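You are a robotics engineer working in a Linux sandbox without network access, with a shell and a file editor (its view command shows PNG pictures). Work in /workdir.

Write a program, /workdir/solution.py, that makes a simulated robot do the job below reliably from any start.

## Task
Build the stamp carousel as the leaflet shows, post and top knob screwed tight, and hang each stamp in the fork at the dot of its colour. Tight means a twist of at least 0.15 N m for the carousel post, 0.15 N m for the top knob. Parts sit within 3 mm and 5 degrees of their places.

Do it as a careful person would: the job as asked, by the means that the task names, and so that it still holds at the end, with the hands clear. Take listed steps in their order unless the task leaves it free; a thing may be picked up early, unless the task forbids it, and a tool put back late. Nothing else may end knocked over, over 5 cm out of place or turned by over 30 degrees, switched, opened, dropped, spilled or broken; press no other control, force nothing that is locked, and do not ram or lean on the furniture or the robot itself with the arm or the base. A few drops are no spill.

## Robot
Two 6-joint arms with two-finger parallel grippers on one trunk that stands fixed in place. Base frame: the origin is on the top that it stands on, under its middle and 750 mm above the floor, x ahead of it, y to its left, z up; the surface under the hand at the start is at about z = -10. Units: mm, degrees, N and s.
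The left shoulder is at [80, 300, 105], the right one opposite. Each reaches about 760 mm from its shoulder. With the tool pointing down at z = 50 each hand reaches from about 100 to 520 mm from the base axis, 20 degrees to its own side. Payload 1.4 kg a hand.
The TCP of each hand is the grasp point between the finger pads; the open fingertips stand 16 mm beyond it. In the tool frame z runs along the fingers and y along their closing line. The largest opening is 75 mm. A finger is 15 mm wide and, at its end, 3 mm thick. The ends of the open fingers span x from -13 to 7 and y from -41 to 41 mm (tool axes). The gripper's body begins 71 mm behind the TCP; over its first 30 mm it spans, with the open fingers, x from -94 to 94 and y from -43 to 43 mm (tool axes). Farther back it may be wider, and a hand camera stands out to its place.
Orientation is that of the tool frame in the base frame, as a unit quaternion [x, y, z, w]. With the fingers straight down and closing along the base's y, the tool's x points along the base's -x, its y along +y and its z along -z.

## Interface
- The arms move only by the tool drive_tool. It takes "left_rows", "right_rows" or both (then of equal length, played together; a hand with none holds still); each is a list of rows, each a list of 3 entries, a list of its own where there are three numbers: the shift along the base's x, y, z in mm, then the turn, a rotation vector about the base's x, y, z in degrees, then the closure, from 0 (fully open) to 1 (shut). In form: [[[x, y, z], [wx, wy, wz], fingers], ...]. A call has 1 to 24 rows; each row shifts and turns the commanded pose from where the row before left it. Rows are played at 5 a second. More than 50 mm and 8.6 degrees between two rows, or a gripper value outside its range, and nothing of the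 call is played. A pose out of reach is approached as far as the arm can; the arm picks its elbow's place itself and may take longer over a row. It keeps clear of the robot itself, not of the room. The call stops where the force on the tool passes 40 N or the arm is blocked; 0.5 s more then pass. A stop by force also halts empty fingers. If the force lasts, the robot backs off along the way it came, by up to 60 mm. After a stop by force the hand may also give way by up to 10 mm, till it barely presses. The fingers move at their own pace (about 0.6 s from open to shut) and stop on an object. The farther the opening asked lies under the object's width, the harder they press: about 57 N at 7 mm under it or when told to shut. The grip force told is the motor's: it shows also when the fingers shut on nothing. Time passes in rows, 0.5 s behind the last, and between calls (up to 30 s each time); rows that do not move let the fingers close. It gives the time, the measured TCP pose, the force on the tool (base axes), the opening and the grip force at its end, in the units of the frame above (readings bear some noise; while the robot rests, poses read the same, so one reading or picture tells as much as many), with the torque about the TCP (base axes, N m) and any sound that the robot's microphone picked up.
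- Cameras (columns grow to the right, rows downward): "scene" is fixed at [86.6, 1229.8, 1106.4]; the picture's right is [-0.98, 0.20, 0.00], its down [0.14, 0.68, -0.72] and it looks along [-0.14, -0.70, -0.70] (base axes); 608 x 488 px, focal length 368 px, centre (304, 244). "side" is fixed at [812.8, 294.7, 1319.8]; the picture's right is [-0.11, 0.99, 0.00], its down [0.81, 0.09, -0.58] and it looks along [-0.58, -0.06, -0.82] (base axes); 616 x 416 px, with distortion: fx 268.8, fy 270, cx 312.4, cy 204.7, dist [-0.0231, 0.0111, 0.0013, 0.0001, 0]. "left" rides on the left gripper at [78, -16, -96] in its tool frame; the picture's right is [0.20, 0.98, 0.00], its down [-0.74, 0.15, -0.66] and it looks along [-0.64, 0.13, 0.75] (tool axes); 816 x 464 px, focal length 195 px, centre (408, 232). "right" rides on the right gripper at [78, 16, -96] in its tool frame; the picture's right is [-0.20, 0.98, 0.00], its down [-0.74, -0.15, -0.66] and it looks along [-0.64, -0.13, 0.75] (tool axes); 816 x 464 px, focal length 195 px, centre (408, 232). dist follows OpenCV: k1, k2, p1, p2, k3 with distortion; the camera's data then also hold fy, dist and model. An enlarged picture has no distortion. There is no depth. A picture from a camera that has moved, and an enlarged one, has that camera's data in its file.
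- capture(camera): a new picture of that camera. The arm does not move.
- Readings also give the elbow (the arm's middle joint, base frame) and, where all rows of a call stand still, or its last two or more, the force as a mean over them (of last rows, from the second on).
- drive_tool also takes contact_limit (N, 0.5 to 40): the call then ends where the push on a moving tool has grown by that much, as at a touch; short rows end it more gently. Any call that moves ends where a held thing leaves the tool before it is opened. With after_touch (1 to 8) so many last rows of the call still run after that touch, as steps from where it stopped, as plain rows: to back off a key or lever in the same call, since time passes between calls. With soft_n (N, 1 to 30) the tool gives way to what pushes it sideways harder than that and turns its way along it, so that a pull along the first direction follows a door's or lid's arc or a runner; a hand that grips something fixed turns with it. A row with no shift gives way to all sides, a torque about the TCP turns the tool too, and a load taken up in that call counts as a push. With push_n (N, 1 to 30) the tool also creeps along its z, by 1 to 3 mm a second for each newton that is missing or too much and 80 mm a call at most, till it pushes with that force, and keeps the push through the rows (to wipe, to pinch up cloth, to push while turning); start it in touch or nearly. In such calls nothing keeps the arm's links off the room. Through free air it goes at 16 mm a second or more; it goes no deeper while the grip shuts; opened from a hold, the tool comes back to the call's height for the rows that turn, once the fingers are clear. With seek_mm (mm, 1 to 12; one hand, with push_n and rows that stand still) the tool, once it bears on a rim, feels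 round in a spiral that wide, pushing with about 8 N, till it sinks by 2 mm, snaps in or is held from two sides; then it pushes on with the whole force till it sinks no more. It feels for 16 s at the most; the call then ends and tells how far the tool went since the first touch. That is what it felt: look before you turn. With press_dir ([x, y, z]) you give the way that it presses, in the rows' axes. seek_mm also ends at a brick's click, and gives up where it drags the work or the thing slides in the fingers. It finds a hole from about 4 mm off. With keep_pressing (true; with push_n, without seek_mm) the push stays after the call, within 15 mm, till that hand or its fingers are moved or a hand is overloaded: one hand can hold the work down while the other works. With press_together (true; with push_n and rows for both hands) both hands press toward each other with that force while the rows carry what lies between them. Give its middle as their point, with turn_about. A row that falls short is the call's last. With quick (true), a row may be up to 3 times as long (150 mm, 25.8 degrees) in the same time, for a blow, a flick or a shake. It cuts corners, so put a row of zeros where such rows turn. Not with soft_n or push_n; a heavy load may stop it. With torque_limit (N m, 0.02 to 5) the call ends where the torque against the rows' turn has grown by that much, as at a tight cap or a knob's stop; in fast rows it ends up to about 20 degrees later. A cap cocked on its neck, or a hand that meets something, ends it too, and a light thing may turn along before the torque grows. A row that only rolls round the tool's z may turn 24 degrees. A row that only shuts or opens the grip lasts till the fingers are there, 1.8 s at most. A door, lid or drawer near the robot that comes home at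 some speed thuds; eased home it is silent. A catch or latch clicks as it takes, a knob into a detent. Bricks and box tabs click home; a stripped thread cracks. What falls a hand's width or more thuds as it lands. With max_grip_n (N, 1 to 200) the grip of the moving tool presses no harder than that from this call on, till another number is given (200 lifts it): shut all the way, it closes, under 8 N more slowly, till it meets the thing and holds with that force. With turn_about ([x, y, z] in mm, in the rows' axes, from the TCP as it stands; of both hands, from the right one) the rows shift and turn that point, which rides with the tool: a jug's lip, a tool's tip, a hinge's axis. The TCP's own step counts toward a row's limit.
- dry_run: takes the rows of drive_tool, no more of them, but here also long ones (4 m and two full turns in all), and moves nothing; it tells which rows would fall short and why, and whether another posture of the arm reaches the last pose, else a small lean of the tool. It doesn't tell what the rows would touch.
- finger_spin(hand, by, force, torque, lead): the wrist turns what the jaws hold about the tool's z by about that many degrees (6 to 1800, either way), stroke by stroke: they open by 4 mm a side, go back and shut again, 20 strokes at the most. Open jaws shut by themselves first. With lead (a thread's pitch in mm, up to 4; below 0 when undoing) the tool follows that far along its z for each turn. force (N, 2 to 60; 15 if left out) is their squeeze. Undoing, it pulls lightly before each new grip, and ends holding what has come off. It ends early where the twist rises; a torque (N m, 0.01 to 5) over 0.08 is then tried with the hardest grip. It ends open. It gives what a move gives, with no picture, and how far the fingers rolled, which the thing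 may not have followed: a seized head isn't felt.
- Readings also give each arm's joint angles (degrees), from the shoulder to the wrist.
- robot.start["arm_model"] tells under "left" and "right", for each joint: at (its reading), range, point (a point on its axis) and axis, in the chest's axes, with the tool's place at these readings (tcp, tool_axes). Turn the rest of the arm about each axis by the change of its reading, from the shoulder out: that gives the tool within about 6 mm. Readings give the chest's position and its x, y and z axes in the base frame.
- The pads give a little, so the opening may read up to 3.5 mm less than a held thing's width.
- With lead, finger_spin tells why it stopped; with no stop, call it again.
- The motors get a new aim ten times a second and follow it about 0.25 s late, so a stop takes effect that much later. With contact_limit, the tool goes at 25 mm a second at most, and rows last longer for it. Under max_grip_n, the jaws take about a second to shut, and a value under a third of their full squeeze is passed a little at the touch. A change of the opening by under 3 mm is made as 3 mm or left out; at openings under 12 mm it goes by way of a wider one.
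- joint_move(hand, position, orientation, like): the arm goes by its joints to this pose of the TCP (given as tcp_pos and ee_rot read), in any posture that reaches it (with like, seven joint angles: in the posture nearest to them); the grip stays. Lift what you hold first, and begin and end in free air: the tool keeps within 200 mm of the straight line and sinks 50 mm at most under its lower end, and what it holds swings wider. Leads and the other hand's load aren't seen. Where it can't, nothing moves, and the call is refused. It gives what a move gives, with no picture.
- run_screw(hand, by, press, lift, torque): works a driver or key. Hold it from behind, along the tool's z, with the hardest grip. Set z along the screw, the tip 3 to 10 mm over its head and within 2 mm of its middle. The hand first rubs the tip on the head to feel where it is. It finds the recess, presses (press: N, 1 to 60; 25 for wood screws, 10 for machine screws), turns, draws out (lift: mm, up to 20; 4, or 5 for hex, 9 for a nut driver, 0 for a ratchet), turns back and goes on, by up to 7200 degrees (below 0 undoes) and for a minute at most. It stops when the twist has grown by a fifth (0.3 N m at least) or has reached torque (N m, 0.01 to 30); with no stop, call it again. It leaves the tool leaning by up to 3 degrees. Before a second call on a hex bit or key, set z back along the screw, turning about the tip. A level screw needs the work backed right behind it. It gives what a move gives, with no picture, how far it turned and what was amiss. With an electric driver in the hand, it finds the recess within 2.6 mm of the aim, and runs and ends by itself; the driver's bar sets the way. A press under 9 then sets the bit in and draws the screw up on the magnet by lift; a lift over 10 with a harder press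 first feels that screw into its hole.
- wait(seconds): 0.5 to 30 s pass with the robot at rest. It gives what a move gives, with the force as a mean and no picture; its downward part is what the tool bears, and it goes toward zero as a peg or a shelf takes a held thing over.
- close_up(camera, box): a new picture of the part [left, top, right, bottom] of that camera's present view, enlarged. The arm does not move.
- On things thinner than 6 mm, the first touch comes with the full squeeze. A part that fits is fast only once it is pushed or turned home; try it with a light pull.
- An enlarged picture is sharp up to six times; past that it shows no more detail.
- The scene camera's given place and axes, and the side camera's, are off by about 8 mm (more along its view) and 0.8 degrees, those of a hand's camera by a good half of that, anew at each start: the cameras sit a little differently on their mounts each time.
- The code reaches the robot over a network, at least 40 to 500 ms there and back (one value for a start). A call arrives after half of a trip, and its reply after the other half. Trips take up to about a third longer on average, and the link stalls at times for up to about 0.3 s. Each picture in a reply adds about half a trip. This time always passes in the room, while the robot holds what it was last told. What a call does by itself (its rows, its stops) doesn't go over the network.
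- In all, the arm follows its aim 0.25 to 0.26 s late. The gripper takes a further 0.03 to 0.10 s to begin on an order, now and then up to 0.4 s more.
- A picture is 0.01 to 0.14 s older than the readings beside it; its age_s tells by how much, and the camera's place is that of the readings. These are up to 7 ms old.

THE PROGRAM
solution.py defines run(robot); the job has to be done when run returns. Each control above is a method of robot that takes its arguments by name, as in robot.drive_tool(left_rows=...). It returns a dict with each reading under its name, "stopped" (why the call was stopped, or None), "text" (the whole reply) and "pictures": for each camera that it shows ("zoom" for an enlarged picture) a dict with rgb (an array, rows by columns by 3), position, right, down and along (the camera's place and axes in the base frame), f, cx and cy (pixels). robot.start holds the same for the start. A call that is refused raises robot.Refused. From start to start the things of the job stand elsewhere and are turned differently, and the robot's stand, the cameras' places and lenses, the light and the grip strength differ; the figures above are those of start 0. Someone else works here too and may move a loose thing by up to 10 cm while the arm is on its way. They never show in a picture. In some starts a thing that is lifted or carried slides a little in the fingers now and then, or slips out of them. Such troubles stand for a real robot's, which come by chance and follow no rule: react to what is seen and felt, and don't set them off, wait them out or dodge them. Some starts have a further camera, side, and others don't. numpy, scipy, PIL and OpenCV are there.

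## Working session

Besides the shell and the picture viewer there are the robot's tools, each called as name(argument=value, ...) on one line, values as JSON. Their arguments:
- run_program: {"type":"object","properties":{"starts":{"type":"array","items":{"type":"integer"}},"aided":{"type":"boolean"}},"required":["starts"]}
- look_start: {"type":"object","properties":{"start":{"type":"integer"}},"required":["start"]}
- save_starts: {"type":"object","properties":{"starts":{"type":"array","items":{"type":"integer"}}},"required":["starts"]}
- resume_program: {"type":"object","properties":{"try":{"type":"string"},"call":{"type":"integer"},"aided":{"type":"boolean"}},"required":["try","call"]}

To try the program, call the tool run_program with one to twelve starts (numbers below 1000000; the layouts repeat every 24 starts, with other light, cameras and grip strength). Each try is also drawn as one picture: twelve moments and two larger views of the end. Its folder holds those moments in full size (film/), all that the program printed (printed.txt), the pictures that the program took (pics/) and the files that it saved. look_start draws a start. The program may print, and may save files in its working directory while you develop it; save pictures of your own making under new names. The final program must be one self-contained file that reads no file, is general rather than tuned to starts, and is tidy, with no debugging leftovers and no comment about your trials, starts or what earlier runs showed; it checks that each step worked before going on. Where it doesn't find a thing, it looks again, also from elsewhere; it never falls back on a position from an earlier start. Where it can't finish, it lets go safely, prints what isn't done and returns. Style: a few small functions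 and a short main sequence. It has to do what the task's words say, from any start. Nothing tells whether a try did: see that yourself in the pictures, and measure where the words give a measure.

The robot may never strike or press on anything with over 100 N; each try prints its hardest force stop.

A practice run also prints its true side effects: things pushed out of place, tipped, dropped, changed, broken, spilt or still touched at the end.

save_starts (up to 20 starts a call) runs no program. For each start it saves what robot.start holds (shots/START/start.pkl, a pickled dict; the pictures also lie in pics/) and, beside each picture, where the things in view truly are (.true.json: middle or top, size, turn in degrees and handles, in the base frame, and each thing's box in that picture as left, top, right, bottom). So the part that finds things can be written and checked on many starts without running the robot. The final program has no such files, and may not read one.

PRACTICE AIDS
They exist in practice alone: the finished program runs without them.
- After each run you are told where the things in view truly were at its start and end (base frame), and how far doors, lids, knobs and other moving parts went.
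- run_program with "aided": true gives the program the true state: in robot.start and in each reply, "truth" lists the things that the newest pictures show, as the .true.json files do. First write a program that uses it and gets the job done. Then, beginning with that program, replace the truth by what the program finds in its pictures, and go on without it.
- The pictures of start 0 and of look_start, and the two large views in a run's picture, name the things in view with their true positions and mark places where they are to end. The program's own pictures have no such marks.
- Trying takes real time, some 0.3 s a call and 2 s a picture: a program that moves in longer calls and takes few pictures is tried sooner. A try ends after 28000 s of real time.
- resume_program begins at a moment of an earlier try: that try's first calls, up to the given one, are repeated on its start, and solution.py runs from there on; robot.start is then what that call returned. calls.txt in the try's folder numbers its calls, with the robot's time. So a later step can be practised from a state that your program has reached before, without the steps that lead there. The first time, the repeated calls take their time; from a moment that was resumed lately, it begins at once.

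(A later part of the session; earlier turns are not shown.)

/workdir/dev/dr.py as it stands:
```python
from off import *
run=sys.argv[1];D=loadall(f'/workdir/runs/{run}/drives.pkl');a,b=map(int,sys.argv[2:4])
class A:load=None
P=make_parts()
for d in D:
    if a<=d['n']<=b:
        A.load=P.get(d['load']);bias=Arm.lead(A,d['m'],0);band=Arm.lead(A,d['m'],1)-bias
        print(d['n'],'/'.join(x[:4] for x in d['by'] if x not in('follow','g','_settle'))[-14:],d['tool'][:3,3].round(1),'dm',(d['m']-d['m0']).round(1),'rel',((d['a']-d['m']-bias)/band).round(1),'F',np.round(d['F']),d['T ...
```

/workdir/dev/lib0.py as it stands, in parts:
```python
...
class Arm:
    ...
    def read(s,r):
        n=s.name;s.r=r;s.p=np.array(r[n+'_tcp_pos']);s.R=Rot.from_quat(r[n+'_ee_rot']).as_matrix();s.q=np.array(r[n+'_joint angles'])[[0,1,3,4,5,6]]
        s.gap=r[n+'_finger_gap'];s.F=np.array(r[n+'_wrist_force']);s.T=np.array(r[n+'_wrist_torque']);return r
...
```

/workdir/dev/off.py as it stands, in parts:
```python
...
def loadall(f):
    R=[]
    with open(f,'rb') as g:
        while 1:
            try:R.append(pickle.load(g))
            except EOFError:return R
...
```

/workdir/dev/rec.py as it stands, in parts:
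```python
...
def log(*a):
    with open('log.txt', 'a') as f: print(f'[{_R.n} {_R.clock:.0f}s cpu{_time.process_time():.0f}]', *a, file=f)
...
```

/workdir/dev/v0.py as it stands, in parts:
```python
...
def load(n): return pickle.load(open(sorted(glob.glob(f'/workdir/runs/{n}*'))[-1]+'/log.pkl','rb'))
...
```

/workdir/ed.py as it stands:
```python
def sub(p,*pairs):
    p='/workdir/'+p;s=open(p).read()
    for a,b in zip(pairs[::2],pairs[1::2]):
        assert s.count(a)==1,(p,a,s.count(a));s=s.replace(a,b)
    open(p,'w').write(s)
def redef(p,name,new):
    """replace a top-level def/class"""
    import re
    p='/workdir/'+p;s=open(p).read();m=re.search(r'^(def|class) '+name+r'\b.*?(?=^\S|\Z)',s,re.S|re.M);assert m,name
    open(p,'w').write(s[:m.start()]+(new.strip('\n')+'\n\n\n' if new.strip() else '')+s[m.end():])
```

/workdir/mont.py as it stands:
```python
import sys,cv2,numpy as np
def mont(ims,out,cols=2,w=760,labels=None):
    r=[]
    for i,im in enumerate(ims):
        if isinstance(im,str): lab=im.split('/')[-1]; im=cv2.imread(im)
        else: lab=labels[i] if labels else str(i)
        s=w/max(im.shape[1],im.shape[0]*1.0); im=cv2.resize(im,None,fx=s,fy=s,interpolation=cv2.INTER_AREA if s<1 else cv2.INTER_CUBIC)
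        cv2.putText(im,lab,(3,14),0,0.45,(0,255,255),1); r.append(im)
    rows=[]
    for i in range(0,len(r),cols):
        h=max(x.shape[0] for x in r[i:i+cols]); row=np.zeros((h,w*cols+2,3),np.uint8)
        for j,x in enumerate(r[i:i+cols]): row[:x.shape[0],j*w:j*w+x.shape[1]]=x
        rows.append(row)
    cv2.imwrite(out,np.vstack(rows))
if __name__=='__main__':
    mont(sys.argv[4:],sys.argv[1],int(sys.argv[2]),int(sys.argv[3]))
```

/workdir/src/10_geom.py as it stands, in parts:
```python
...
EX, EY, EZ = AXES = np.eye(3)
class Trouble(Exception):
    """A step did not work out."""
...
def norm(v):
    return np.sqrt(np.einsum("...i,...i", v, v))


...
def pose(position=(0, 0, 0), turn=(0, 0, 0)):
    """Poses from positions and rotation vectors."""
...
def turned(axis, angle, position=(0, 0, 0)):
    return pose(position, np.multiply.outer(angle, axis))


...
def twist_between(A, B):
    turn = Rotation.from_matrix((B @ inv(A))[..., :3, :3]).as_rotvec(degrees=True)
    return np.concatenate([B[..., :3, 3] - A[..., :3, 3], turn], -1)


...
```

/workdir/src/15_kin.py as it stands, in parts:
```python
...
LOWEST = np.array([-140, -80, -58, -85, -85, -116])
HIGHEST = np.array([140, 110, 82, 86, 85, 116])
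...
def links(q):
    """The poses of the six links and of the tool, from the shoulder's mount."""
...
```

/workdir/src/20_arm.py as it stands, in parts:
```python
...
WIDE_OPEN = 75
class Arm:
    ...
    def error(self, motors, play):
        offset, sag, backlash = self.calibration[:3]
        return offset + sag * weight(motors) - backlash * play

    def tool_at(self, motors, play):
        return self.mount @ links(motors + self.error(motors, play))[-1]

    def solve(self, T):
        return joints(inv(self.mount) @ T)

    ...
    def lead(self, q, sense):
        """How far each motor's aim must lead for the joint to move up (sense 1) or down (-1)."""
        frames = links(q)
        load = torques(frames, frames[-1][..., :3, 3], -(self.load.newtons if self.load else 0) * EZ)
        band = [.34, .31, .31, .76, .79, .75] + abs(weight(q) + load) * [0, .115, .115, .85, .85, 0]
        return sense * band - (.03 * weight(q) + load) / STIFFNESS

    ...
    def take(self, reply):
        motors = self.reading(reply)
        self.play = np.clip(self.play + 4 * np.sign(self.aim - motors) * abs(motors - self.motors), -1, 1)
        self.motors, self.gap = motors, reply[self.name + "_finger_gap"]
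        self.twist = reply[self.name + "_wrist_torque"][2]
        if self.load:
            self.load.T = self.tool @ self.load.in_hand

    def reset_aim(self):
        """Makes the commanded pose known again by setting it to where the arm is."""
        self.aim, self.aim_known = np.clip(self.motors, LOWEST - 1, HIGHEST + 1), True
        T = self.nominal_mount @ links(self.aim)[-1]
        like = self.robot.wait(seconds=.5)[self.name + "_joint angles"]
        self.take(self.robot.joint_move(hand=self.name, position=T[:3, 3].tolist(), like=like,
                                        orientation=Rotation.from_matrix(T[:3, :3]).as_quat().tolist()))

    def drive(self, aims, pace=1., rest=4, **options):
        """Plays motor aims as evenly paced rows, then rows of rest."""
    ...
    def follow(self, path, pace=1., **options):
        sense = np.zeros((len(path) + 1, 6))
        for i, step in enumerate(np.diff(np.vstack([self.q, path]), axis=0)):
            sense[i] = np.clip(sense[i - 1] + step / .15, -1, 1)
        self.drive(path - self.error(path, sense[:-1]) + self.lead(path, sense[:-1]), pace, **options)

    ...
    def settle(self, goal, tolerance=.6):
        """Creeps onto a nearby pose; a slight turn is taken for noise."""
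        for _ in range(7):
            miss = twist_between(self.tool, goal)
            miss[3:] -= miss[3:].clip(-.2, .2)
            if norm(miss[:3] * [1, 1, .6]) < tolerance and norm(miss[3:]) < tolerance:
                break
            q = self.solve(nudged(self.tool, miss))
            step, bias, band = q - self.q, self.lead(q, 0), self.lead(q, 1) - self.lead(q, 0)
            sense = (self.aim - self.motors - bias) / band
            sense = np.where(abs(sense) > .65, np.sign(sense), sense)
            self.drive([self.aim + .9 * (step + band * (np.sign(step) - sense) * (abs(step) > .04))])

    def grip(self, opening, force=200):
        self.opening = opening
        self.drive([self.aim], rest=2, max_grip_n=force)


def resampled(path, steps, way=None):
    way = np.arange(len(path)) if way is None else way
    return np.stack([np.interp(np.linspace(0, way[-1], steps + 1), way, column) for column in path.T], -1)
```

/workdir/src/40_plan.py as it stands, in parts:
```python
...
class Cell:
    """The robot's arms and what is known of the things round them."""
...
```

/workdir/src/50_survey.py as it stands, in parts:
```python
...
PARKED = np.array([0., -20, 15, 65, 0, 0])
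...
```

```bash
cd /workdir && ls runs | tail -20; cat dev/off.py; cd dev; python dr.py 015_start5 60 130 | cut -c1-200
```

```text
007_start25
007_start4
007_start53
008_start53
009_start17
009_start3
010_start53
011_start0
011_start1
011_start20
012_start16
013_start12
013_start7
014_start16
014_start4
014_start5
014_start7
014_start8
015_start5
015_start8
import sys,glob,pickle,os,json,time
sys.path.insert(0,'/workdir');sys.path.insert(0,'/workdir/dev')
for f in sorted(glob.glob('/workdir/src/*.py')): exec(compile(open(f).read(),f,'exec'))
from mont import mont
np.set_printoptions(precision=2,suppress=True,linewidth=220)
def oldlog(n): return pickle.load(open(sorted(glob.glob(f'/workdir/runs/{n}*'))[-1]+'/log.pkl','rb'))
class Fake:
    def __init__(s,l):
        n=l['cam'];s.l=l;s.start={n+'_tcp_pos':l['p'],n+'_ee_rot':Rotation.from_matrix(l['R']).as_quat(),n+'_finger_gap':l['gap']}
    def capture(s,camera): return {'pictures':{camera:s.l}}
def oldview(l): return View(Arm(Fake(l),l['cam']))
def draw(v,bodies=(),others=(),mask=True,im=None,col=(0,255,0)):
    im=(255*(v.image[:,:,::-1]/255)**.75).astype(np.uint8).copy() if im is None else im
    if mask: im[cv2.morphologyEx(v.free,cv2.MORPH_GRADIENT,np.ones((2,2),np.uint8))>0]=(255,0,255)
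    for b in bodies:
        for u in v.project(v.edges(b,[*bodies,*others])[0]): cv2.circle(im,tuple((u*16).astype(int)),14,col,-1,cv2.LINE_AA,4)
    return im
def records(run):
    d=sorted(glob.glob(f'/workdir/runs/{run}'))[-1];R=[]
    with open(d+'/rec.pkl','rb') as f:
        while 1:
            try:R.append(pickle.load(f))
            except EOFError:break
    files=[f for f in sorted(glob.glob(d+'/pics/*.png'),key=lambda f:int(os.path.basename(f).split('_')[0]))]
    shots=[p for n,name,kw,r in R[1:] for p in r['pictures'].values()]
    for p,f in zip(shots,files[len(files)-len(shots):]):p['file']=f
    for k,p in R[0][3]['pictures'].items():p['file']=d+f'/pics/000_{k}.png'
    return R
def withrgb(r): return dict(r,pictures={k:dict(p,rgb=cv2.imread(p['file'])[:,:,::-1].copy()) for k,p in r['pictures'].items()})
def tp(r,n):return pose(r[n+'_tcp_pos'],Rotation.from_quat(r[n+'_ee_rot']).as_rotvec(degrees=True))
def cp(p):return pose(p['position'],Rotation.from_matrix(np.array([p['right'],p['down'],p['along']]).T).as_rotvec(degrees=True))
def truths(R):
    T={}
    for n,name,kw,r in R:
        for t in r.get('truth') or []:
            if 'centre' in t and t['centre'][2]>-50:T.setdefault(t['name'],t)
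    return T
class Stills:
    """serves the recorded pictures of one standstill"""
    def __init__(s,R): s.start=withrgb(R[0][3])
    def capture(s,camera): return withrgb(s.now[0][1])
    def close_up(s,camera,box): return withrgb(min([x for x in s.now if 'box' in x[0]],key=lambda x:abs(np.array(x[0]['box'])-box).sum())[1]) if len(s.now)>1 else {'pictures':{'zoom':s.capture(camera)['pictures'][camera]}}
def refine_shape(make,p0,sigma,items,reaches=(2,1.5,1,.7,.5,.5,.4)):
    """items: [views, T, spread, others]"""
    p=np.array(p0,float);sigma=np.array(sigma,float)
    for mm in reaches:
        H=np.diag(1/sigma**2);g=H@(p0-p);sh=[]
        for it in items:
            views,T,spread,others=it;b=make(p);b.T=T;sh.append(fit([b],views,spread,others,reach=max(mm,.5))[0]);T=it[1]=b.T;rows=[]
            for v in views:
                step=max(6/v.scale(T[:3,3]),norm(b.bounds[1]-b.bounds[0])/150)*1.0137;eye=apply(inv(T),v.eye)
                P,A=joined(b.edges(eye,step));ok=v.shows(apply(T,P),[b,*others]);Pw=apply(T,P)[ok];Aw=A[ok]@T[:3,:3].T
                px=np.clip(mm*v.scale(T[:3,3]),2,30);off,clear,J=v.match(Pw,Aw,T[:3,3],px);uv,nn=v.trace(Pw,Aw);K=[]
                for i in range(len(p)):
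                    P2=joined(make(p+1e-4*np.eye(len(p))[i]).edges(eye,step))[0]
                    K.append(((v.project(apply(T,P2)[ok])-uv)*nn).sum(1)*1e4 if len(P2)==len(P) else 0*off)
                w=np.sqrt(clear/(px/4)**2/(1+(off/(px/4))**2)/6);rows.append(w[:,None]*np.c_[J,np.array(K).T,off])
            M=np.vstack(rows);M=M.T@M;M[:6,:6]+=np.diag(1/np.square(spread,dtype=float));S=M[6:,6:]-M[6:,:6]@np.linalg.solve(M[:6,:6],M[:6,6:])
            H+=S[:-1,:-1];g+=S[:-1,-1]
        p+=np.linalg.solve(H,g)*1.3
    print('shape',p,'+-',np.sqrt(np.diag(inv(H))),'share',np.mean(sh).round(2),len(sh));return p
def loadall(f):
    R=[]
    with open(f,'rb') as g:
        while 1:
            try:R.append(pickle.load(g))
            except EOFError:return R
class FixedArm:
    def __init__(s,pic,T,tool,gap):s.robot=s;s.name='x';s.pic=pic;s.motors=s.play=None;s.gap=gap;s.camera=inv(tool)@T;s.t=tool
    def capture(s,camera):return {'pictures':{'x':s.pic}}
    def tool_at(s,*a):return s.t
_RC={}
def view_of(run,n,T,tool,gap):
    if run not in _RC:_RC[run]={x[0]:x[3] for x in records(run)}
    return View(FixedArm(list(withrgb(_RC[run][n])['pictures'].values())[0],T,tool,gap))
def fits_of(runs,name,minshare=0):
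    for run in runs:
        for k,bodies,views,share,others in loadall(sorted(glob.glob(f'/workdir/runs/{run}'))[-1]+'/fits.pkl'):
            for n,T in bodies:
                if n.endswith(name) and share>=minshare:
                    P=make_parts();O=[]
                    for m,U in others+bodies:
                        if m in P and m!=n:P[m].T=U;O.append(P[m])
                    yield run,k,[view_of(run,*v) for v in views[-2:]],T,O
def crop(v,b,im,m=1.25):
    u=v.project(apply(b.T,grid(*b.bounds.T)));c=(u.min(0)+u.max(0))/2;h=int(np.ptp(u,axis=0).max()/2*m)
    return cv2.getRectSubPix(im,(2*h,2*h),tuple(map(float,c)))
def replay_survey(run):
    """calibrated whole views of a recorded survey (cached)"""
    cache=f'/workdir/runs/{run}/survey.pkl';R=records(run);rob=Stills(R);cell=Cell(rob);P=cell.parts
    if not os.path.exists(cache):
        stands=[];out=[]
        for n,name,kw,r in R[1:]:
            if name=='capture':stands.append([])
            if r['pictures'] and stands:stands[-1].append((kw,r,n))
        for arm in cell.arms:
            n=arm.name;M=inv(tp(R[0][3],n))@cp(R[0][3]['pictures'][n]);fing=None;S=[];VV=[]
            for st in [s for s in stands if s[0][0]['camera']==n][:9]:
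                st=[x for x in st if x[2]<st[0][2]+4]+[(R[st[0][2]-1][2],R[st[0][2]-1][3],0)]*(R[st[0][2]-1][1]=='close_up')
                rob.now=st;m=joints(inv(arm.nominal_mount)@cp(list(st[-1][1]['pictures'].values())[0])@inv(M));arm.play=np.clip(m-arm.motors,-1,1);arm.motors=m
                if fing is None:fing=sight_fingers(arm);calibrate(arm,fing,[],[])
                v=View(arm);VV.append(v);v.n=st[0][2]
                S+=filter(None,[sight_landmark(arm,v,b,sp) for b,sp in((P['wheel'],spot_wheel),(P['foot'],spot_foot))])
                v.state=(joints(inv(arm.nominal_mount)@cp(st[0][1]['pictures'][n])@inv(M)),arm.play)
                calibrate(arm,fing,S,[b for b in(P['wheel'],P['foot']) if b.T is not None and n=='left'])
            for v in VV:v.locate();out.append((v.n,v.T,v.tool,v.gap))
            print(run,n,[(s.body.name[0],twist_between(s.body.T,arm.tool_at(*s.state)@arm.camera@s.seen)[2].round(1)) for s in S])
        pickle.dump((out,P['wheel'].T,P['foot'].T),open(cache,'wb'))
    out,P['wheel'].T,P['foot'].T=pickle.load(open(cache,'rb'));T=truths(R);f,w=T['carousel foot'],T['stamp wheel']
    a=wrap(bearing(P['wheel'].T[:3,3]-P['foot'].T[:3,3])-bearing(np.subtract(w['centre'],f['centre'])))
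    G=turned(EZ,a,P['foot'].T[:3,3])@pose(-np.array([*f['centre'][:2],f['foot_top_z'][0]]))
    for t in T.values():t['at']=apply(G,t['centre']);t['turn']=t['yaw']+a
    views=[view_of(run,*v) for v in out]
    for v,o in zip(views,out):v.arm.name=list(_RC[run][o[0]]['pictures'])[0]
    _RC.clear();return cell,views,T
62 aide/look/trav [ 257.6 -246.6  169.4] dm [-14.8 -10.1   5.6   4.6  35.5  69.6] rel [-1.3 -1.2  1.2  0.9  0.8  1.1] F [4. 3. 3.] 0.05 75.0
66 pick/reac/trav [423.4  15.4 122.8] dm [ 33.1  45.5 -44.9 -20.9 -16.5  23.5] rel [ 0.1  1.  -2.  -0.1 -0.8  1.2] F [-8. -9. -5.] 0.07 32.2
68 pick/reac/sett [423.6  15.2 134. ] dm [-0.2 -0.1 -2.2  1.9  0.   0.2] rel [-0.8 -1.  -0.6  0.4 -0.8  0.8] F [-2. -2. -6.] 0.16 32.2
69 pick/reac/sett [424.3  15.4 132.2] dm [ 0.  -0.1  0.5 -0.7 -0.1 -0.2] rel [-0.9 -1.5  2.1 -0.9 -0.9 -0.9] F [ 9. 10.  4.] -0.09 32.2
70 pick/reac/sett [422.1  13.2 129.8] dm [ 0.  -0.9  1.9 -0.9 -0.2  0. ] rel [-1.1 -1.3  1.4 -0.5 -0.8 -1.1] F [10. 10.  4.] -0.03 32.2
71 reac/line/thro [445.2  30.7  56.5] dm [-0.4  8.4  2.6 -9.8  0.8 -0.7] rel [-1.7  0.7  0.2 -0.8  0.5 -0.9] F [-7. -5. -1.] -0.08 32.2
72 pick/reac/sett [447.2  27.6  58.4] dm [-0.3 -0.  -0.4  0.6 -0.5  0.1] rel [-1.3  0.8 -1.3  0.7 -0.6 -1.2] F [-10.  -8.  -4.] -0.04 32.2
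73 pick/reac/sett [451.7  32.5  65.4] dm [ 0.2  0.  -1.3 -0.4 -0.1  0.2] rel [ 0.2  0.9 -0.5 -0.7 -1.   0.4] F [-10. -10.  -2.] 0.06 32.2
74 pick/reac/sett [450.8  31.3  60.7] dm [ 0.   0.   1.  -0.6 -0.1 -0.1] rel [ 0.2 -1.3  1.7 -0.9 -0.9  0.5] F [11. 10.  2.] 0.06 32.2
75 pick/reac/sett [448.1  29.4  58.8] dm [ 0.  -1.1  2.3 -1.3  0.2 -0.1] rel [ 0.  -0.9  0.3 -0.1  0.7  0.6] F [11.  9.  2.] -0.01 32.2
76 pick/reac/sett [447.8  28.2  61.3] dm [-0.2  0.2 -1.   1.3  0.   0. ] rel [-0.4  1.1 -1.   0.5  0.7  0.5] F [-11.  -9.  -2.] 0.04 32.2
77 pick/reac/sett [446.6  28.6  59.6] dm [ 0.2  0.7 -1.   1.   0.  -0. ] rel [ 0.3  0.9 -0.5  0.2  0.6  1.1] F [-10. -10.  -4.] 0.08 32.2
78 pick/reac/sett [449.7  29.5  61.7] dm [-0.2  0.3 -0.8  0.1 -0.1  0.2] rel [-0.3  0.9 -0.6  0.2  0.7  0.8] F [-7. -5. -2.] 0.08 32.2
79 fetc/pick/grip [448.7  30.8  61.4] dm [-0.1  0.1 -0.1  0.1  0.6 -0. ] rel [-0.1  0.8 -0.5  0.1  0.   0.9] F [-9. -8.  0.] 0.01 15.4
80 pick/line/thro [447.1  29.7  90. ] dm [-0.   0.7 -7.8  7.6  0.  -0.1] rel [-0.3  0.9 -0.3  0.4  0.5 -0.6] F [-10.  -9.  -4.] -0.08 15.4
82 stac/fetc/trav [ 336.6 -120.1  101.8] dm [ -6.9 -43.8  58.2 -15.3   1.5  -4.1] rel [-0.5 -1.4  1.9 -0.7  0.4 -0.4] F [5. 4. 1.] -0.11 15.2
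84 hove/line/thro [ 336.5 -121.2   96.5] dm [ 0.5 -0.1  1.3 -1.3 -1.   0.5] rel [ 1.1 -1.6  1.7 -0.6 -0.6  1.3] F [7. 5. 1.] 0.14 15.2
85 stac/hove/sett [ 331.  -124.3   96.6] dm [ 0.  -0.9  0.8  0.8  0.3  0.1] rel [ 1.2 -1.4  1.8  0.6  0.8  1.2] F [6. 4. 0.] 0.05 15.2
86 stac/hove/sett [ 330.9 -123.6   95.1] dm [-0.1  0.3 -0.  -0.1  0.5 -0.1] rel [ 1.5  0.4 -0.2 -0.8  0.2  1.3] F [-5. -4. -4.] 0.03 15.2
87 stac/hove/sett [ 332.5 -122.8   95.6] dm [ 0.   0.2 -0.2 -0.2 -0.2 -0.2] rel [ 1.5  0.9 -0.8 -0.7 -0.7 -0.3] F [-6. -6. -5.] -0.03 15.2
90 hove/line/thro [ 334.9 -121.9   83.7] dm [ 0.1  1.1  1.7 -2.7 -0.6  0.3] rel [ 1.4  0.7  1.  -0.4 -0.9  1.1] F [1. 0. 2.] 0.1 15.2
91 stac/hove/sett [ 332.9 -122.3   83.6] dm [ 0.3 -0.3  0.2  0.3 -0.3  0.1] rel [ 1.  -1.2  1.   0.8 -0.6  1.1] F [7. 4. 1.] 0.14 15.2
93 stac/hove/sett [ 335.2 -120.7   84. ] dm [ 0.  -0.1  0.2 -1.  -0.1  0. ] rel [ 1.2 -1.2  1.2 -0.4 -0.6  1.2] F [8. 3. 2.] 0.06 15.2
94 stac/hove/sett [ 332.  -121.7   82.7] dm [ 0.1 -0.1  0.3  0.6  0.3  0.2] rel [ 1.1 -1.3  1.4  0.7  0.9  1.1] F [6. 4. 0.] 0.09 15.2
95 stac/hove/sett [ 332.8 -122.8   82.5] dm [-0.3  0.   0.  -0.1  0.2 -0.2] rel [ 0.1 -1.3  1.5 -0.7  0.6 -0.5] F [5. 4. 1.] -0.07 15.2
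96 stac/hove/sett [ 332.3 -122.1   82.5] dm [ 0.2  0.  -0.   0.  -0.2  0.1] rel [ 1.  -1.3  1.6 -0.7 -0.7  0.9] F [5. 2. 1.] 0.09 15.2
97 lowe/line/thro [ 334.8 -120.1   79.8] dm [ 0.   0.5  0.2 -1.2 -0.  -0.1] rel [ 0.7  1.   1.7 -0.8 -0.9 -0.7] F [2. 1. 4.] -0.01 15.2
98 lowe/line/thro [ 334.9 -120.1   79.9] dm [ 0.  -0.1  0.1 -0.1 -0.  -0. ] rel [ 0.4  0.8  2.1 -1.1 -0.7 -0.3] F [1. 1. 6.] 0.01 15.2
99 stac/lowe/thro [ 337.1 -120.1   80. ] dm [-0.1 -0.2  0.3 -0.8 -0.2 -0. ] rel [-0.6  1.   0.2 -0.5  0.2 -0.7] F [-3. -1. -0.] -0.04 15.2
100 lowe/line/thro [ 335.1 -119.    79.7] dm [ 0.3 -0.1  0.1  0.1  0.2  0. ] rel [ 0.3  1.4  1.6  1.3  1.1 -0.3] F [-0. -1.  3.] -0.04 15.2
102 stac/lowe/thro [ 336.3 -120.9   80.1] dm [-0.4  0.  -0.1  0.2  0.1 -0.2] rel [ 0.   1.5 -0.3  1.  -0.  -0.3] F [-4. -2. -0.] -0.02 15.2
103 lowe/line/thro [ 335.  -119.4   79.9] dm [ 0.4 -0.   0.   0.  -0.2 -0. ] rel [ 0.7  1.4  1.7  0.8 -0.3 -0. ] F [-0. -2.  3.] 0.01 15.2
105 stac/lowe/thro [ 334.7 -120.6   79.7] dm [-0.1  0.  -0.1  0.3 -0.2  0.2] rel [-0.6  1.4 -0.3  0.5  0.6 -0.4] F [-7. -4. -1.] -0.06 15.2
106 lowe/line/thro [ 334.7 -120.4   79.5] dm [-0.1  0.1 -0.1  0.   0.2 -0.1] rel [-0.6  1.3  1.9 -1.1  1.3 -1.2] F [0. 2. 6.] -0.1 15.2
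108 stac/lowe/thro [ 336.  -117.7   79.9] dm [-0.  -0.1  0.1 -0.9  0.2 -0.2] rel [-0.2  1.4 -0.3 -0.3  0.4  0.2] F [-5. -4.  0.] 0.01 15.2
109 lowe/line/thro [ 336.  -118.7   79.5] dm [-0.1  0.   0.   0.1 -0.2  0. ] rel [-1.2  1.3  1.7  1.4 -0.5  0.5] F [-2. -1.  5.] 0.08 15.2
```

```bash
cd /workdir && cat ed.py mk.sh && python - <<'E'
from ed import *
redef('src/20_arm.py','drive','''    def drive(self, aims, **options):
        """Plays motor aims, one to a row."""
        if not self.aim_known:
            self.reset_aim()
        aims = np.vstack([self.aim, aims])
        T = links(aims)[-1]
        closure = float(np.clip(1 - self.opening / WIDE_OPEN, 0, 1))
        rows = [[s[:3].tolist(), s[3:].tolist(), closure] for s in twist_between(T[:-1], T[1:]).round(5)]
        for first in range(0, len(rows), 24):
            reply = self.robot.drive_tool(**{self.name + "_rows": rows[first:first + 24]}, **options)
            self.aim = aims[:first + 25][-1]
            self.take(reply)
            if reply["stopped"]:
                self.aim, self.aim_known = self.motors, False
                raise Trouble(reply["stopped"])

    def paced(self, aims, pace):
        """Evenly spaced aims along a chain of them, then a short rest."""
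        aims = resampled(np.vstack([self.aim, aims]), 8 * len(aims))
        T = links(aims)[-1]
        steps = twist_between(T[:-1], T[1:])
        way = np.r_[0, np.cumsum(np.maximum(norm(steps[:, :3]) / 45, norm(steps[:, 3:]) / 8) + 1e-6)]
        return np.vstack([resampled(aims, int(way[-1] / pace) + 1, way)[1:]] + 4 * [aims[-1]])
''')
sub('src/20_arm.py','''        self.drive(path - self.error(path, sense[:-1]) + self.lead(path, sense[:-1]), pace, **options)''','''        self.drive(self.paced(path - self.error(path, sense[:-1]) + self.lead(path, sense[:-1]), pace), **options)''',
'self.drive([self.aim], rest=2, max_grip_n=force)','self.drive(3 * [self.aim], max_grip_n=force)',
'self.drive([self.aim + .9 *','self.drive(5 * [self.aim + .9 *')
E
cat > dev/g1.py <<'E'
@harness
def run(robot):
    cell = Cell(robot); rng = np.random.default_rng(1); out = []
    for arm in cell.arms:
        arm.follow(np.linspace(arm.q, PARKED, 9)[1:])
    for arm, s in zip(cell.arms, (1, -1)):
        for r, tilt in ((300, 0), (490, 20)):
            base = arm.mount @ turned(EZ, -s * 50) @ turned(EY, 180 - tilt, (r, 0, 40))
            q0 = arm.solve(base); up = q0 + [0, 0, -10, 10, 0, 0]
            arm.follow(np.vstack([np.linspace(arm.q, up, 9)[1:], q0]))
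            for hold, hi, lo in ((1, 2.6, .8), (2, 1.8, .6), (3, 1.6, .6)):
                for k in range(7):
                    goal = pose(rng.uniform(-3, 3, 3)) @ base
                    q = arm.solve(goal); bias = arm.lead(q, 0); band = (arm.lead(q, 1) - bias) * [1, 1, -1, -1, -1, 1]
                    mid = q - arm.error(q, 0) + bias; n = 22 // hold
                    wave = np.r_[np.repeat(np.geomspace(hi, lo, n) * (-1) ** np.arange(n), hold), 0, 0]
                    try:
                        arm.drive(mid + wave[:, None] * band, quick=True)
                    except Trouble as e: log('stop', e)
                    out.append((arm.name, r, hold, twist_between(goal, arm.tool_at(arm.motors, 0)), arm.motors - mid, robot.clock, robot.last[arm.name + '_wrist_force']))
                    _pk.dump(out, open('out.pkl', 'wb'))
        arm.follow(np.vstack([up, np.linspace(up, PARKED, 9)[1:]]))
E
./mk.sh src/*.py dev/rec.py dev/g1.py; python -c "import solution"
```

```text
def sub(p,*pairs):
    p='/workdir/'+p;s=open(p).read()
    for a,b in zip(pairs[::2],pairs[1::2]):
        assert s.count(a)==1,(p,a,s.count(a));s=s.replace(a,b)
    open(p,'w').write(s)
def redef(p,name,new):
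    """replace a top-level def/class"""
    import re
    p='/workdir/'+p;s=open(p).read();m=re.search(r'^(def|class) '+name+r'\b.*?(?=^\S|\Z)',s,re.S|re.M);assert m,name
    open(p,'w').write(s[:m.start()]+(new.strip('\n')+'\n\n\n' if new.strip() else '')+s[m.end():])
#!/bin/bash
cd /workdir; cat "$@" > solution.py; python3 -m py_compile solution.pyTraceback (most recent call last):
  File "<stdin>", line 2, in <module>
  File "/workdir/ed.py", line 9, in redef
    p='/workdir/'+p;s=open(p).read();m=re.search(r'^(def|class) '+name+r'\b.*?(?=^\S|\Z)',s,re.S|re.M);assert m,name
                                                                                                              ^
AssertionError: drive
```

run_program(starts=[5,7], aided=true)

```text
start 5: the program ran to its end; ended at 157 s after 96 calls; force stops 0; side effects: none; picture: runs/016_start5/film.png
truly, at the start (base frame, mm): carousel foot middle [332.0, -119.0, 10.0], turned -91.0 degrees; red urgent stamp middle [377.0, -373.0, 34.0], turned -87.0 degrees; blue copy stamp middle [272.0, -225.0, 26.0], turned -114.0 degrees; green paid stamp middle [449.0, -401.0, 34.0], turned 67.0 degrees; yellow draft stamp middle [254.0, -302.0, 34.0], turned -87.0 degrees; purple filed stamp middle [325.0, -409.0, 34.0], turned 174.0 degrees; white sent stamp middle [412.0, -222.0, 26.0], turned -66.0 degrees; orange void stamp middle [149.0, -443.0, 26.0], turned -152.0 degrees; black checked stamp middle [333.0, -225.0, 26.0], turned 22.0 degrees; stamp wheel middle [360.0, 138.0, 14.0], turned -87.0 degrees; nylon spacer middle [212.0, 122.0, 9.0], turned -30.0 degrees; carousel post middle [451.0, 34.0, 55.0], turned -87.0 degrees; top knob middle [236.0, 177.0, 17.0], turned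 74.0 degrees; stamp board middle [345.0, -336.0, 0.0], turned -87.0 degrees; carousel parts board middle [335.0, 119.0, 6.0], turned -87.0 degrees; red tape gun middle [306.0, -378.0, -130.0], turned 3.0 degrees
truly, at the end (base frame, mm): carousel foot middle [332.0, -119.0, 10.0], turned -91.0 degrees; brass collar middle [275.0, -26.0, 2.0], turned -122.0 degrees; red urgent stamp middle [377.0, -373.0, 34.0], turned -87.0 degrees; blue copy stamp middle [272.0, -225.0, 26.0], turned -114.0 degrees; green paid stamp middle [449.0, -401.0, 34.0], turned 67.0 degrees; yellow draft stamp middle [254.0, -302.0, 34.0], turned -87.0 degrees; purple filed stamp middle [325.0, -409.0, 34.0], turned 174.0 degrees; white sent stamp middle [412.0, -222.0, 26.0], turned -66.0 degrees; orange void stamp middle [149.0, -443.0, 26.0], turned -152.0 degrees; black checked stamp middle [333.0, -225.0, 26.0], turned 22.0 degrees; stamp wheel middle [360.0, 138.0, 14.0], turned -87.0 degrees; nylon spacer middle [212.0, 122.0, 9.0], turned -30.0 degrees; carousel post middle [451.0, 34.0, 55.0], turned -87.0 degrees; top knob middle [236.0, 177.0, 17.0], turned 74.0 degrees; carousel parts board middle [335.0, 119.0, 6.0], turned -87.0 degrees; stamp board middle [345.0, -336.0, 0.0], turned -87.0 degrees
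truly, parts that move: brown postal box back bottom flap turns from 90 (shut) to 0 (open) degrees: 0 at the start, 0 to 0 on the way, 0 at the end

start 7: the program ran to its end; ended at 131 s after 96 calls; force stops 0; side effects: none; picture: runs/016_start7/film.png
truly, at the start (base frame, mm): carousel foot middle [370.0, 164.0, 5.0], turned 63.0 degrees; brass collar middle [445.0, 259.0, 4.0], turned -120.0 degrees; red urgent stamp middle [179.0, -6.0, 29.0], turned -139.0 degrees; blue copy stamp middle [196.0, 89.0, 29.0], turned -139.0 degrees; green paid stamp middle [230.0, -58.0, 29.0], turned -175.0 degrees; yellow draft stamp middle [157.0, 134.0, 29.0], turned -139.0 degrees; purple filed stamp middle [151.0, 33.0, 29.0], turned -54.0 degrees; white sent stamp middle [273.0, -26.0, 29.0], turned -25.0 degrees; orange void stamp middle [55.0, 89.0, 29.0], turned 176.0 degrees; black checked stamp middle [302.0, 61.0, 21.0], turned 124.0 degrees; stamp wheel middle [573.0, 310.0, 8.0], turned -136.0 degrees; nylon spacer middle [471.0, 500.0, -5.0], turned 70.0 degrees; carousel post middle [556.0, 173.0, 49.0], turned -136.0 degrees; top knob middle [532.0, 480.0, 11.0], turned 32.0 degrees; carousel parts board middle [542.0, 316.0, 0.0], turned -136.0 degrees; carousel leaflet middle [537.0, -37.0, 123.0], turned -139.0 degrees
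truly, at the end (base frame, mm): carousel foot middle [370.0, 164.0, 5.0], turned 63.0 degrees; brass collar middle [445.0, 259.0, 4.0], turned -120.0 degrees; red urgent stamp middle [179.0, -6.0, 29.0], turned -139.0 degrees; blue copy stamp middle [196.0, 89.0, 29.0], turned -139.0 degrees; green paid stamp middle [230.0, -58.0, 29.0], turned -175.0 degrees; yellow draft stamp middle [157.0, 134.0, 29.0], turned -139.0 degrees; purple filed stamp middle [151.0, 33.0, 29.0], turned -54.0 degrees; white sent stamp middle [273.0, -26.0, 29.0], turned -25.0 degrees; orange void stamp middle [55.0, 89.0, 29.0], turned 176.0 degrees; black checked stamp middle [302.0, 61.0, 21.0], turned 124.0 degrees; stamp wheel middle [573.0, 310.0, 8.0], turned -136.0 degrees; nylon spacer middle [471.0, 500.0, -5.0], turned 70.0 degrees; carousel post middle [556.0, 173.0, 49.0], turned -136.0 degrees; top knob middle [532.0, 480.0, 11.0], turned 32.0 degrees; stamp board middle [188.0, 41.0, -5.0], turned -139.0 degrees; carousel leaflet middle [537.0, -37.0, 123.0], turned -139.0 degrees
```

```bash
cd /workdir && cat >> ed.py <<'E'
def method(p,name,new,nth=0):
    """replace a method"""
    import re
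    p='/workdir/'+p;s=open(p).read();m=list(re.finditer(r'^    def '+name+r'\b.*?\n(?=\n    \S|\n\n|\n*\Z)',s,re.S|re.M))[nth]
    open(p,'w').write(s[:m.start()]+(new.strip('\n')+'\n'+s[m.end():] if new.strip() else s[m.end()+1:]))
E
python - <<'E'
from ed import *
method('src/20_arm.py','drive','''    def drive(self, aims, **options):
        """Plays motor aims, one to a row."""
        if not self.aim_known:
            self.reset_aim()
        aims = np.vstack([self.aim, aims])
        T = links(aims)[-1]
        closure = float(np.clip(1 - self.opening / WIDE_OPEN, 0, 1))
        rows = [[s[:3].tolist(), s[3:].tolist(), closure] for s in twist_between(T[:-1], T[1:]).round(5)]
        for first in range(0, len(rows), 24):
            reply = self.robot.drive_tool(**{self.name + "_rows": rows[first:first + 24]}, **options)
            self.aim = aims[:first + 25][-1]
            self.take(reply)
            if reply["stopped"]:
                self.aim, self.aim_known = self.motors, False
                raise Trouble(reply["stopped"])

    def paced(self, aims, pace):
        """Evenly spaced aims along a chain of them, then a short rest."""
        aims = resampled(np.vstack([self.aim, aims]), 8 * len(aims))
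        T = links(aims)[-1]
        steps = twist_between(T[:-1], T[1:])
        way = np.r_[0, np.cumsum(np.maximum(norm(steps[:, :3]) / 45, norm(steps[:, 3:]) / 8) + 1e-6)]
        return np.vstack([resampled(aims, int(way[-1] / pace) + 1, way)[1:]] + 4 * [aims[-1]])
''')
sub('src/20_arm.py','''        self.drive(path - self.error(path, sense[:-1]) + self.lead(path, sense[:-1]), pace, **options)''','''        self.drive(self.paced(path - self.error(path, sense[:-1]) + self.lead(path, sense[:-1]), pace), **options)''',
'self.drive([self.aim], rest=2, max_grip_n=force)','self.drive(3 * [self.aim], max_grip_n=force)',
'self.drive([self.aim + .9 *','self.drive(5 * [self.aim + .9 *')
E
cat > dev/g1a.py <<'E'
import pickle,numpy as np,sys,itertools
np.set_printoptions(precision=2,suppress=True,linewidth=200)
for run in sys.argv[1:]:
    O=pickle.load(open(f'/workdir/runs/{run}/out.pkl','rb'))
    for k,g in itertools.groupby(O,lambda o:o[:3]):
        g=list(g);E=np.array([o[3] for o in g]);J=np.array([o[4] for o in g])
        print(run[-2:],k,'mean',E.mean(0)[:3],'sd',E[1:].std(0),'jsd',J[1:].std(0),f'dt {np.diff([o[5] for o in g]).mean():.1f}')
E
python dev/g1a.py 016_start5 016_start7; ./mk.sh src/*.py dev/rec.py dev/g1.py; grep -n "def paced" solution.py
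```

```text
t5 ('left', 300, 1) mean [21.92 54.55 53.52] sd [2.53 4.28 1.04 0.3  0.38 0.17] jsd [0.1  1.14 1.23 0.22 0.49 0.15] dt 2.0
t5 ('left', 300, 2) mean [11.03 69.55 54.57] sd [3.12 4.85 0.88 0.59 0.32 0.21] jsd [0.25 1.03 1.1  0.32 0.68 0.33] dt 1.8
t5 ('left', 300, 3) mean [-3.74 89.62 54.72] sd [4.33 6.16 0.6  0.49 0.43 0.36] jsd [0.24 1.5  1.58 0.23 0.67 0.39] dt 1.2
t5 ('left', 490, 1) mean [-128.91  252.85   59.13] sd [1.5  2.06 3.02 0.48 0.65 0.17] jsd [0.21 1.44 3.72 2.03 0.23 0.17] dt 1.2
t5 ('left', 490, 2) mean [-134.78  261.96   64.92] sd [2.73 1.19 0.8  0.18 0.27 0.21] jsd [0.14 1.56 2.88 1.46 0.21 0.18] dt 1.4
t5 ('left', 490, 3) mean [-136.86  266.65   60.34] sd [1.88 1.23 1.18 0.2  0.24 0.18] jsd [0.39 1.21 2.34 1.11 0.13 0.33] dt 2.1
t5 ('right', 300, 1) mean [ 20.72 -47.09  49.89] sd [1.25 0.85 1.06 0.37 0.3  0.09] jsd [0.19 0.56 0.6  0.37 0.09 0.12] dt 2.8
t5 ('right', 300, 2) mean [ 14.3  -54.47  49.74] sd [3.34 4.16 1.56 0.27 0.42 0.22] jsd [0.46 1.05 1.18 0.33 0.51 0.63] dt 1.8
t5 ('right', 300, 3) mean [  0.25 -71.16  50.63] sd [3.58 2.73 1.8  0.24 0.27 0.12] jsd [0.27 0.87 1.2  0.39 0.42 0.33] dt 1.0
t5 ('right', 490, 1) mean [-127.71 -231.29   50.17] sd [2.39 3.86 1.18 0.33 0.32 0.29] jsd [0.47 1.99 3.46 1.62 0.34 0.69] dt 1.2
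t5 ('right', 490, 2) mean [-133.56 -240.46   50.02] sd [1.53 1.55 1.25 0.22 0.28 0.08] jsd [0.19 0.98 2.4  1.36 0.07 0.22] dt 1.9
t5 ('right', 490, 3) mean [-140.6  -245.92   46.45] sd [1.63 0.55 1.32 0.23 0.27 0.19] jsd [0.09 2.02 4.33 2.4  0.14 0.21] dt 2.1
t7 ('left', 300, 1) mean [20.77 55.66 54.11] sd [3.44 4.99 1.24 0.38 0.53 0.17] jsd [0.12 1.39 1.31 0.22 0.67 0.22] dt 1.5
t7 ('left', 300, 2) mean [ 8.25 71.13 54.08] sd [2.26 3.68 1.23 0.48 0.5  0.18] jsd [0.25 0.82 0.81 0.3  0.74 0.35] dt 1.4
t7 ('left', 300, 3) mean [-6.01 89.88 54.58] sd [3.57 5.06 0.73 0.39 0.44 0.34] jsd [0.22 1.25 1.28 0.24 0.61 0.42] dt 1.0
t7 ('left', 490, 1) mean [-129.1   252.19   59.65] sd [1.39 1.65 2.12 0.25 0.5  0.11] jsd [0.15 1.51 3.74 2.02 0.23 0.18] dt 1.1
t7 ('left', 490, 2) mean [-133.6   260.12   64.54] sd [2.06 0.68 0.94 0.18 0.21 0.19] jsd [0.13 1.42 2.82 1.43 0.16 0.17] dt 1.2
t7 ('left', 490, 3) mean [-137.1   264.83   60.78] sd [1.37 0.68 1.69 0.22 0.29 0.12] jsd [0.1  0.97 2.31 1.34 0.16 0.12] dt 1.5
t7 ('right', 300, 1) mean [ 25.2  -53.96  48.24] sd [0.82 2.61 0.86 0.39 0.35 0.08] jsd [0.3  0.36 0.37 0.42 0.03 0.34] dt 2.3
t7 ('right', 300, 2) mean [ 14.81 -64.49  47.44] sd [3.85 3.65 1.96 0.13 0.46 0.25] jsd [0.34 1.03 1.53 0.41 0.4  0.52] dt 1.4
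t7 ('right', 300, 3) mean [  1.47 -78.8   46.89] sd [3.79 2.67 1.94 0.18 0.36 0.16] jsd [0.27 0.81 1.22 0.38 0.43 0.4 ] dt 0.8
t7 ('right', 490, 1) mean [-128.38 -240.75   45.24] sd [1.79 2.6  1.78 0.32 0.22 0.19] jsd [0.37 1.79 3.35 1.62 0.24 0.5 ] dt 1.1
t7 ('right', 490, 2) mean [-134.15 -247.97   45.4 ] sd [2.12 2.38 1.63 0.17 0.39 0.09] jsd [0.3  0.89 2.24 1.49 0.17 0.36] dt 1.8
t7 ('right', 490, 3) mean [-141.55 -255.11   41.73] sd [0.94 1.06 1.25 0.11 0.2  0.1 ] jsd [0.29 2.05 4.38 2.47 0.11 0.31] dt 2.0
269:    def paced(self, aims, pace):
```

```bash
cd /workdir && head -c 1500 runs/016_start7/log.txt; cd dev; python - <<'E'
from off import *
R=loadall('/workdir/runs/016_start7/rec.pkl')
for n,name,kw,r in R[:12]:print(n,name,len(kw.get('left_rows',[])),r['clock'],r['left_tcp_pos'],r['left_joint angles'],np.sum([x[0] for x in kw.get('left_rows',[])],0))
E
```

```text
[7 10s cpu0] TEXT drive_tool left hand out of reach, approached as far as the arm can: row 7 (row 7: joint 4 at its end (1 is at the shoulder); short by 28.0 mm and 7.0 degrees)
[8 11s cpu0] TEXT drive_tool left hand out of reach, approached as far as the arm can: row 3 (row 3: joint 4 at its end (1 is at the shoulder); short by 5.0 mm and 1.0 degrees)
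[9 13s cpu0] TEXT drive_tool left hand out of reach, approached as far as the arm can: row 5 (row 5: joint 4 at its end (1 is at the shoulder); short by 12.0 mm and 2.0 degrees)
[10 14s cpu0] TEXT drive_tool left hand out of reach, approached as far as the arm can: row 5 (row 5: joint 4 at its end (1 is at the shoulder); short by 5.0 mm and 1.0 degrees)
[11 16s cpu0] TEXT drive_tool left hand out of reach, approached as far as the arm can: row 3 (row 3: joint 4 at its end (1 is at the shoulder); short by 6.0 mm and 1.0 degrees)
[12 17s cpu0] TEXT drive_tool left hand out of reach, approached as far as the arm can: row 5 (row 5: joint 4 at its end (1 is at the shoulder); short by 5.0 mm and 1.0 degrees)
[13 19s cpu0] TEXT drive_tool left hand out of reach, approached as far as the arm can: row 5 (row 5: joint 4 at its end (1 is at the shoulder); short by 10.0 mm and 1.0 degrees)
[14 20s cpu0] TEXT drive_tool left hand out of reach, approached as far as the arm can: row 3 (row 3: joint 4 at its end (1 is at the shoulder); short by 10.0 mm and 1.0 degrees)
[15 21s cpu0] TEXT drive_tool left hand out of reach, approached as far as 0 start 0 0.0 [397.8, 292.4, 123.7] [0.7, 25.3, 0.0, 74.0, 81.3, 89.1, 1.0] 0.0
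1 wait 0 1.1 [397.9, 292.0, 123.6] [0.7, 25.3, 0.0, 74.0, 81.2, 89.0, 1.0] 0.0
2 joint_move 0 1.9 [397.9, 292.0, 123.6] [0.7, 25.3, 0.0, 74.0, 81.2, 89.0, 1.0] 0.0
3 drive_tool 8 4.2 [309.3, 301.4, 209.5] [-0.2, -20.9, 0.0, 104.7, 65.1, 90.0, -0.6] [-86.43  13.28  82.15]
4 wait 0 5.3 [309.4, 301.4, 209.5] [-0.2, -20.9, 0.0, 104.7, 65.1, 90.0, -0.6] 0.0
5 joint_move 0 6.1 [309.4, 301.4, 209.5] [-0.2, -20.9, 0.0, 104.7, 65.1, 90.0, -0.6] 0.0
6 drive_tool 0 7.9 [309.4, 301.4, 209.5] [-0.2, -20.9, 0.0, 104.7, 65.1, 90.0, -0.6] 0.0
7 drive_tool 13 10.0 [275.4, 121.9, 195.1] [39.6, 7.9, 0.0, 79.3, 86.8, 90.0, 0.2] [ -60.14 -234.57  -65.85]
8 drive_tool 17 11.2 [276.3, 123.7, 196.5] [39.1, 7.8, 0.0, 79.0, 87.1, 89.8, 0.1] [-0.38  4.16  7.26]
9 drive_tool 17 12.9 [277.6, 122.3, 199.5] [39.1, 7.8, 0.0, 78.3, 87.1, 89.8, 0.1] [ 2.62 -3.8   1.71]
10 drive_tool 17 14.5 [276.8, 123.1, 200.5] [39.1, 7.4, 0.0, 78.4, 87.1, 89.9, 0.2] [-0.72  0.59  0.75]
11 drive_tool 17 15.7 [269.3, 128.7, 202.5] [39.3, 5.3, 0.0, 80.4, 87.1, 90.0, 0.1] [-4.77  2.07 -0.08]
```

```bash
cd /workdir/dev; python - <<'E'
from off import *
R=loadall('/workdir/runs/016_start7/rec.pkl')
print(R[7][3]['text'][-900:]);print(R[7][3]['stopped'],list(R[7][3]))
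print([j['range'] for j in R[0][3]['arm_model']['left']['joints']] if 'joints' in R[0][3]['arm_model']['left'] else R[0][3]['arm_model']['left'])
E
```

```text
eft_ee_rot: [0.336, 0.94, -0.018, 0.05]
left_wrist_force: [-4.6, 5.8, -5.9]
left_wrist_torque: [-0.13, 0.01, -0.08]
left_finger_gap: 75.0
left_finger_force: 0.0
left_joint angles: [39.6, 7.9, 0.0, 79.3, 86.8, 90.0, 0.2]
left_elbow: [102.9, 264.1, 367.0]
left hand out of reach, approached as far as the arm can: row 7 (row 7: joint 4 at its end (1 is at the shoulder); short by 28.0 mm and 7.0 degrees)
right_tcp_pos: [296.9, -290.1, 198.8]
right_ee_rot: [-0.021, 0.972, 0.019, 0.231]
right_wrist_force: [-6.0, 7.0, -7.4]
right_wrist_torque: [-0.37, -0.15, 0.19]
right_finger_gap: 74.5
right_finger_force: 0.1
right_joint angles: [1.0, -20.2, 0.0, 105.4, 68.0, 87.8, -1.0]
right_elbow: [-10.9, -301.0, 353.1]
left joints allow a turn about the tool's z of: [120.0, -120.0]
chest position: [-0.1, 0.0, 104.8]
chest axes: [[1.0, 0.0, 0.0], [0.0, 1.0, 0.0], [0.0, 0.0, 1.0]]
head pan, tilt: [15.7, 57.5]
None ['stopped', 'text', 'clock', 'left_tcp_pos', 'left_ee_rot', 'left_wrist_force', 'left_wrist_torque', 'left_finger_gap', 'left_finger_force', 'left_joint angles', 'left_elbow', 'left hand out of reach, approached as far as the arm can', 'right_tcp_pos', 'right_ee_rot', 'right_wrist_force', 'right_wrist_torque', 'right_finger_gap', 'right_finger_force', 'right_joint angles', 'right_elbow', "left joints allow a turn about the tool's z of", 'chest position', 'chest axes', 'head pan, tilt', 'truth', 'pictures']
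{'at': [0.7, 25.31, 0.0, 73.96, 81.26, 89.05, 1.03], 'range': [[-148.0, 173.0], [-88.0, 118.0], [0.0, 0.0], [2.0, 175.0], [-88.0, 88.0], [2.0, 178.0], [-118.0, 118.0]], 'point': [[60.0, 300.0, -40.9], [80.0, 299.7, 0.0], [80.0, 299.7, 0.0], [192.9, 298.4, 238.7], [444.3, 295.3, 258.4], [483.1, 294.9, 184.0], [443.3, 294.8, 149.1]], 'axis': [[0.0, 0.0, -1.0], [0.0121, 0.9999, 0.0], [0.0, 0.0, 0.0], [0.0121, 0.9999, 0.0], [0.0121, 0.9999, 0.0], [0.9999, -0.0121, -0.0093], [0.0095, 0.0164, 0.9998]], 'slides': [False, False, False, False, False, False, False], 'tcp': [398.0, 292.4, 18.6], 'tool_axes': [[-0.9999, -0.0058, 0.0096], [-0.006, 0.9998, -0.0163], [-0.0095, -0.0164, -0.9998]]}
```

```bash
cd /workdir && python - <<'E'
from ed import *
sub('src/20_arm.py','''        aims = np.vstack([self.aim, aims])
        T = links''','''        aims = np.vstack([self.aim, np.clip(aims, LOWEST - 1.8, HIGHEST + 1.8)])
        T = links''','''            if reply["stopped"]:
                self.aim, self.aim_known = self.motors, False
                raise Trouble(reply["stopped"])''','''            if reply["stopped"] or "out of reach" in reply["text"]:
                self.aim, self.aim_known = self.motors, False
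                raise Trouble(reply["stopped"] or "out of reach")''')
sub('dev/g1.py','((300, 0), (490, 20))','((340, 25), (520, 25))')
E
./mk.sh src/*.py dev/rec.py dev/g1.py
```

```text
(no output)
```

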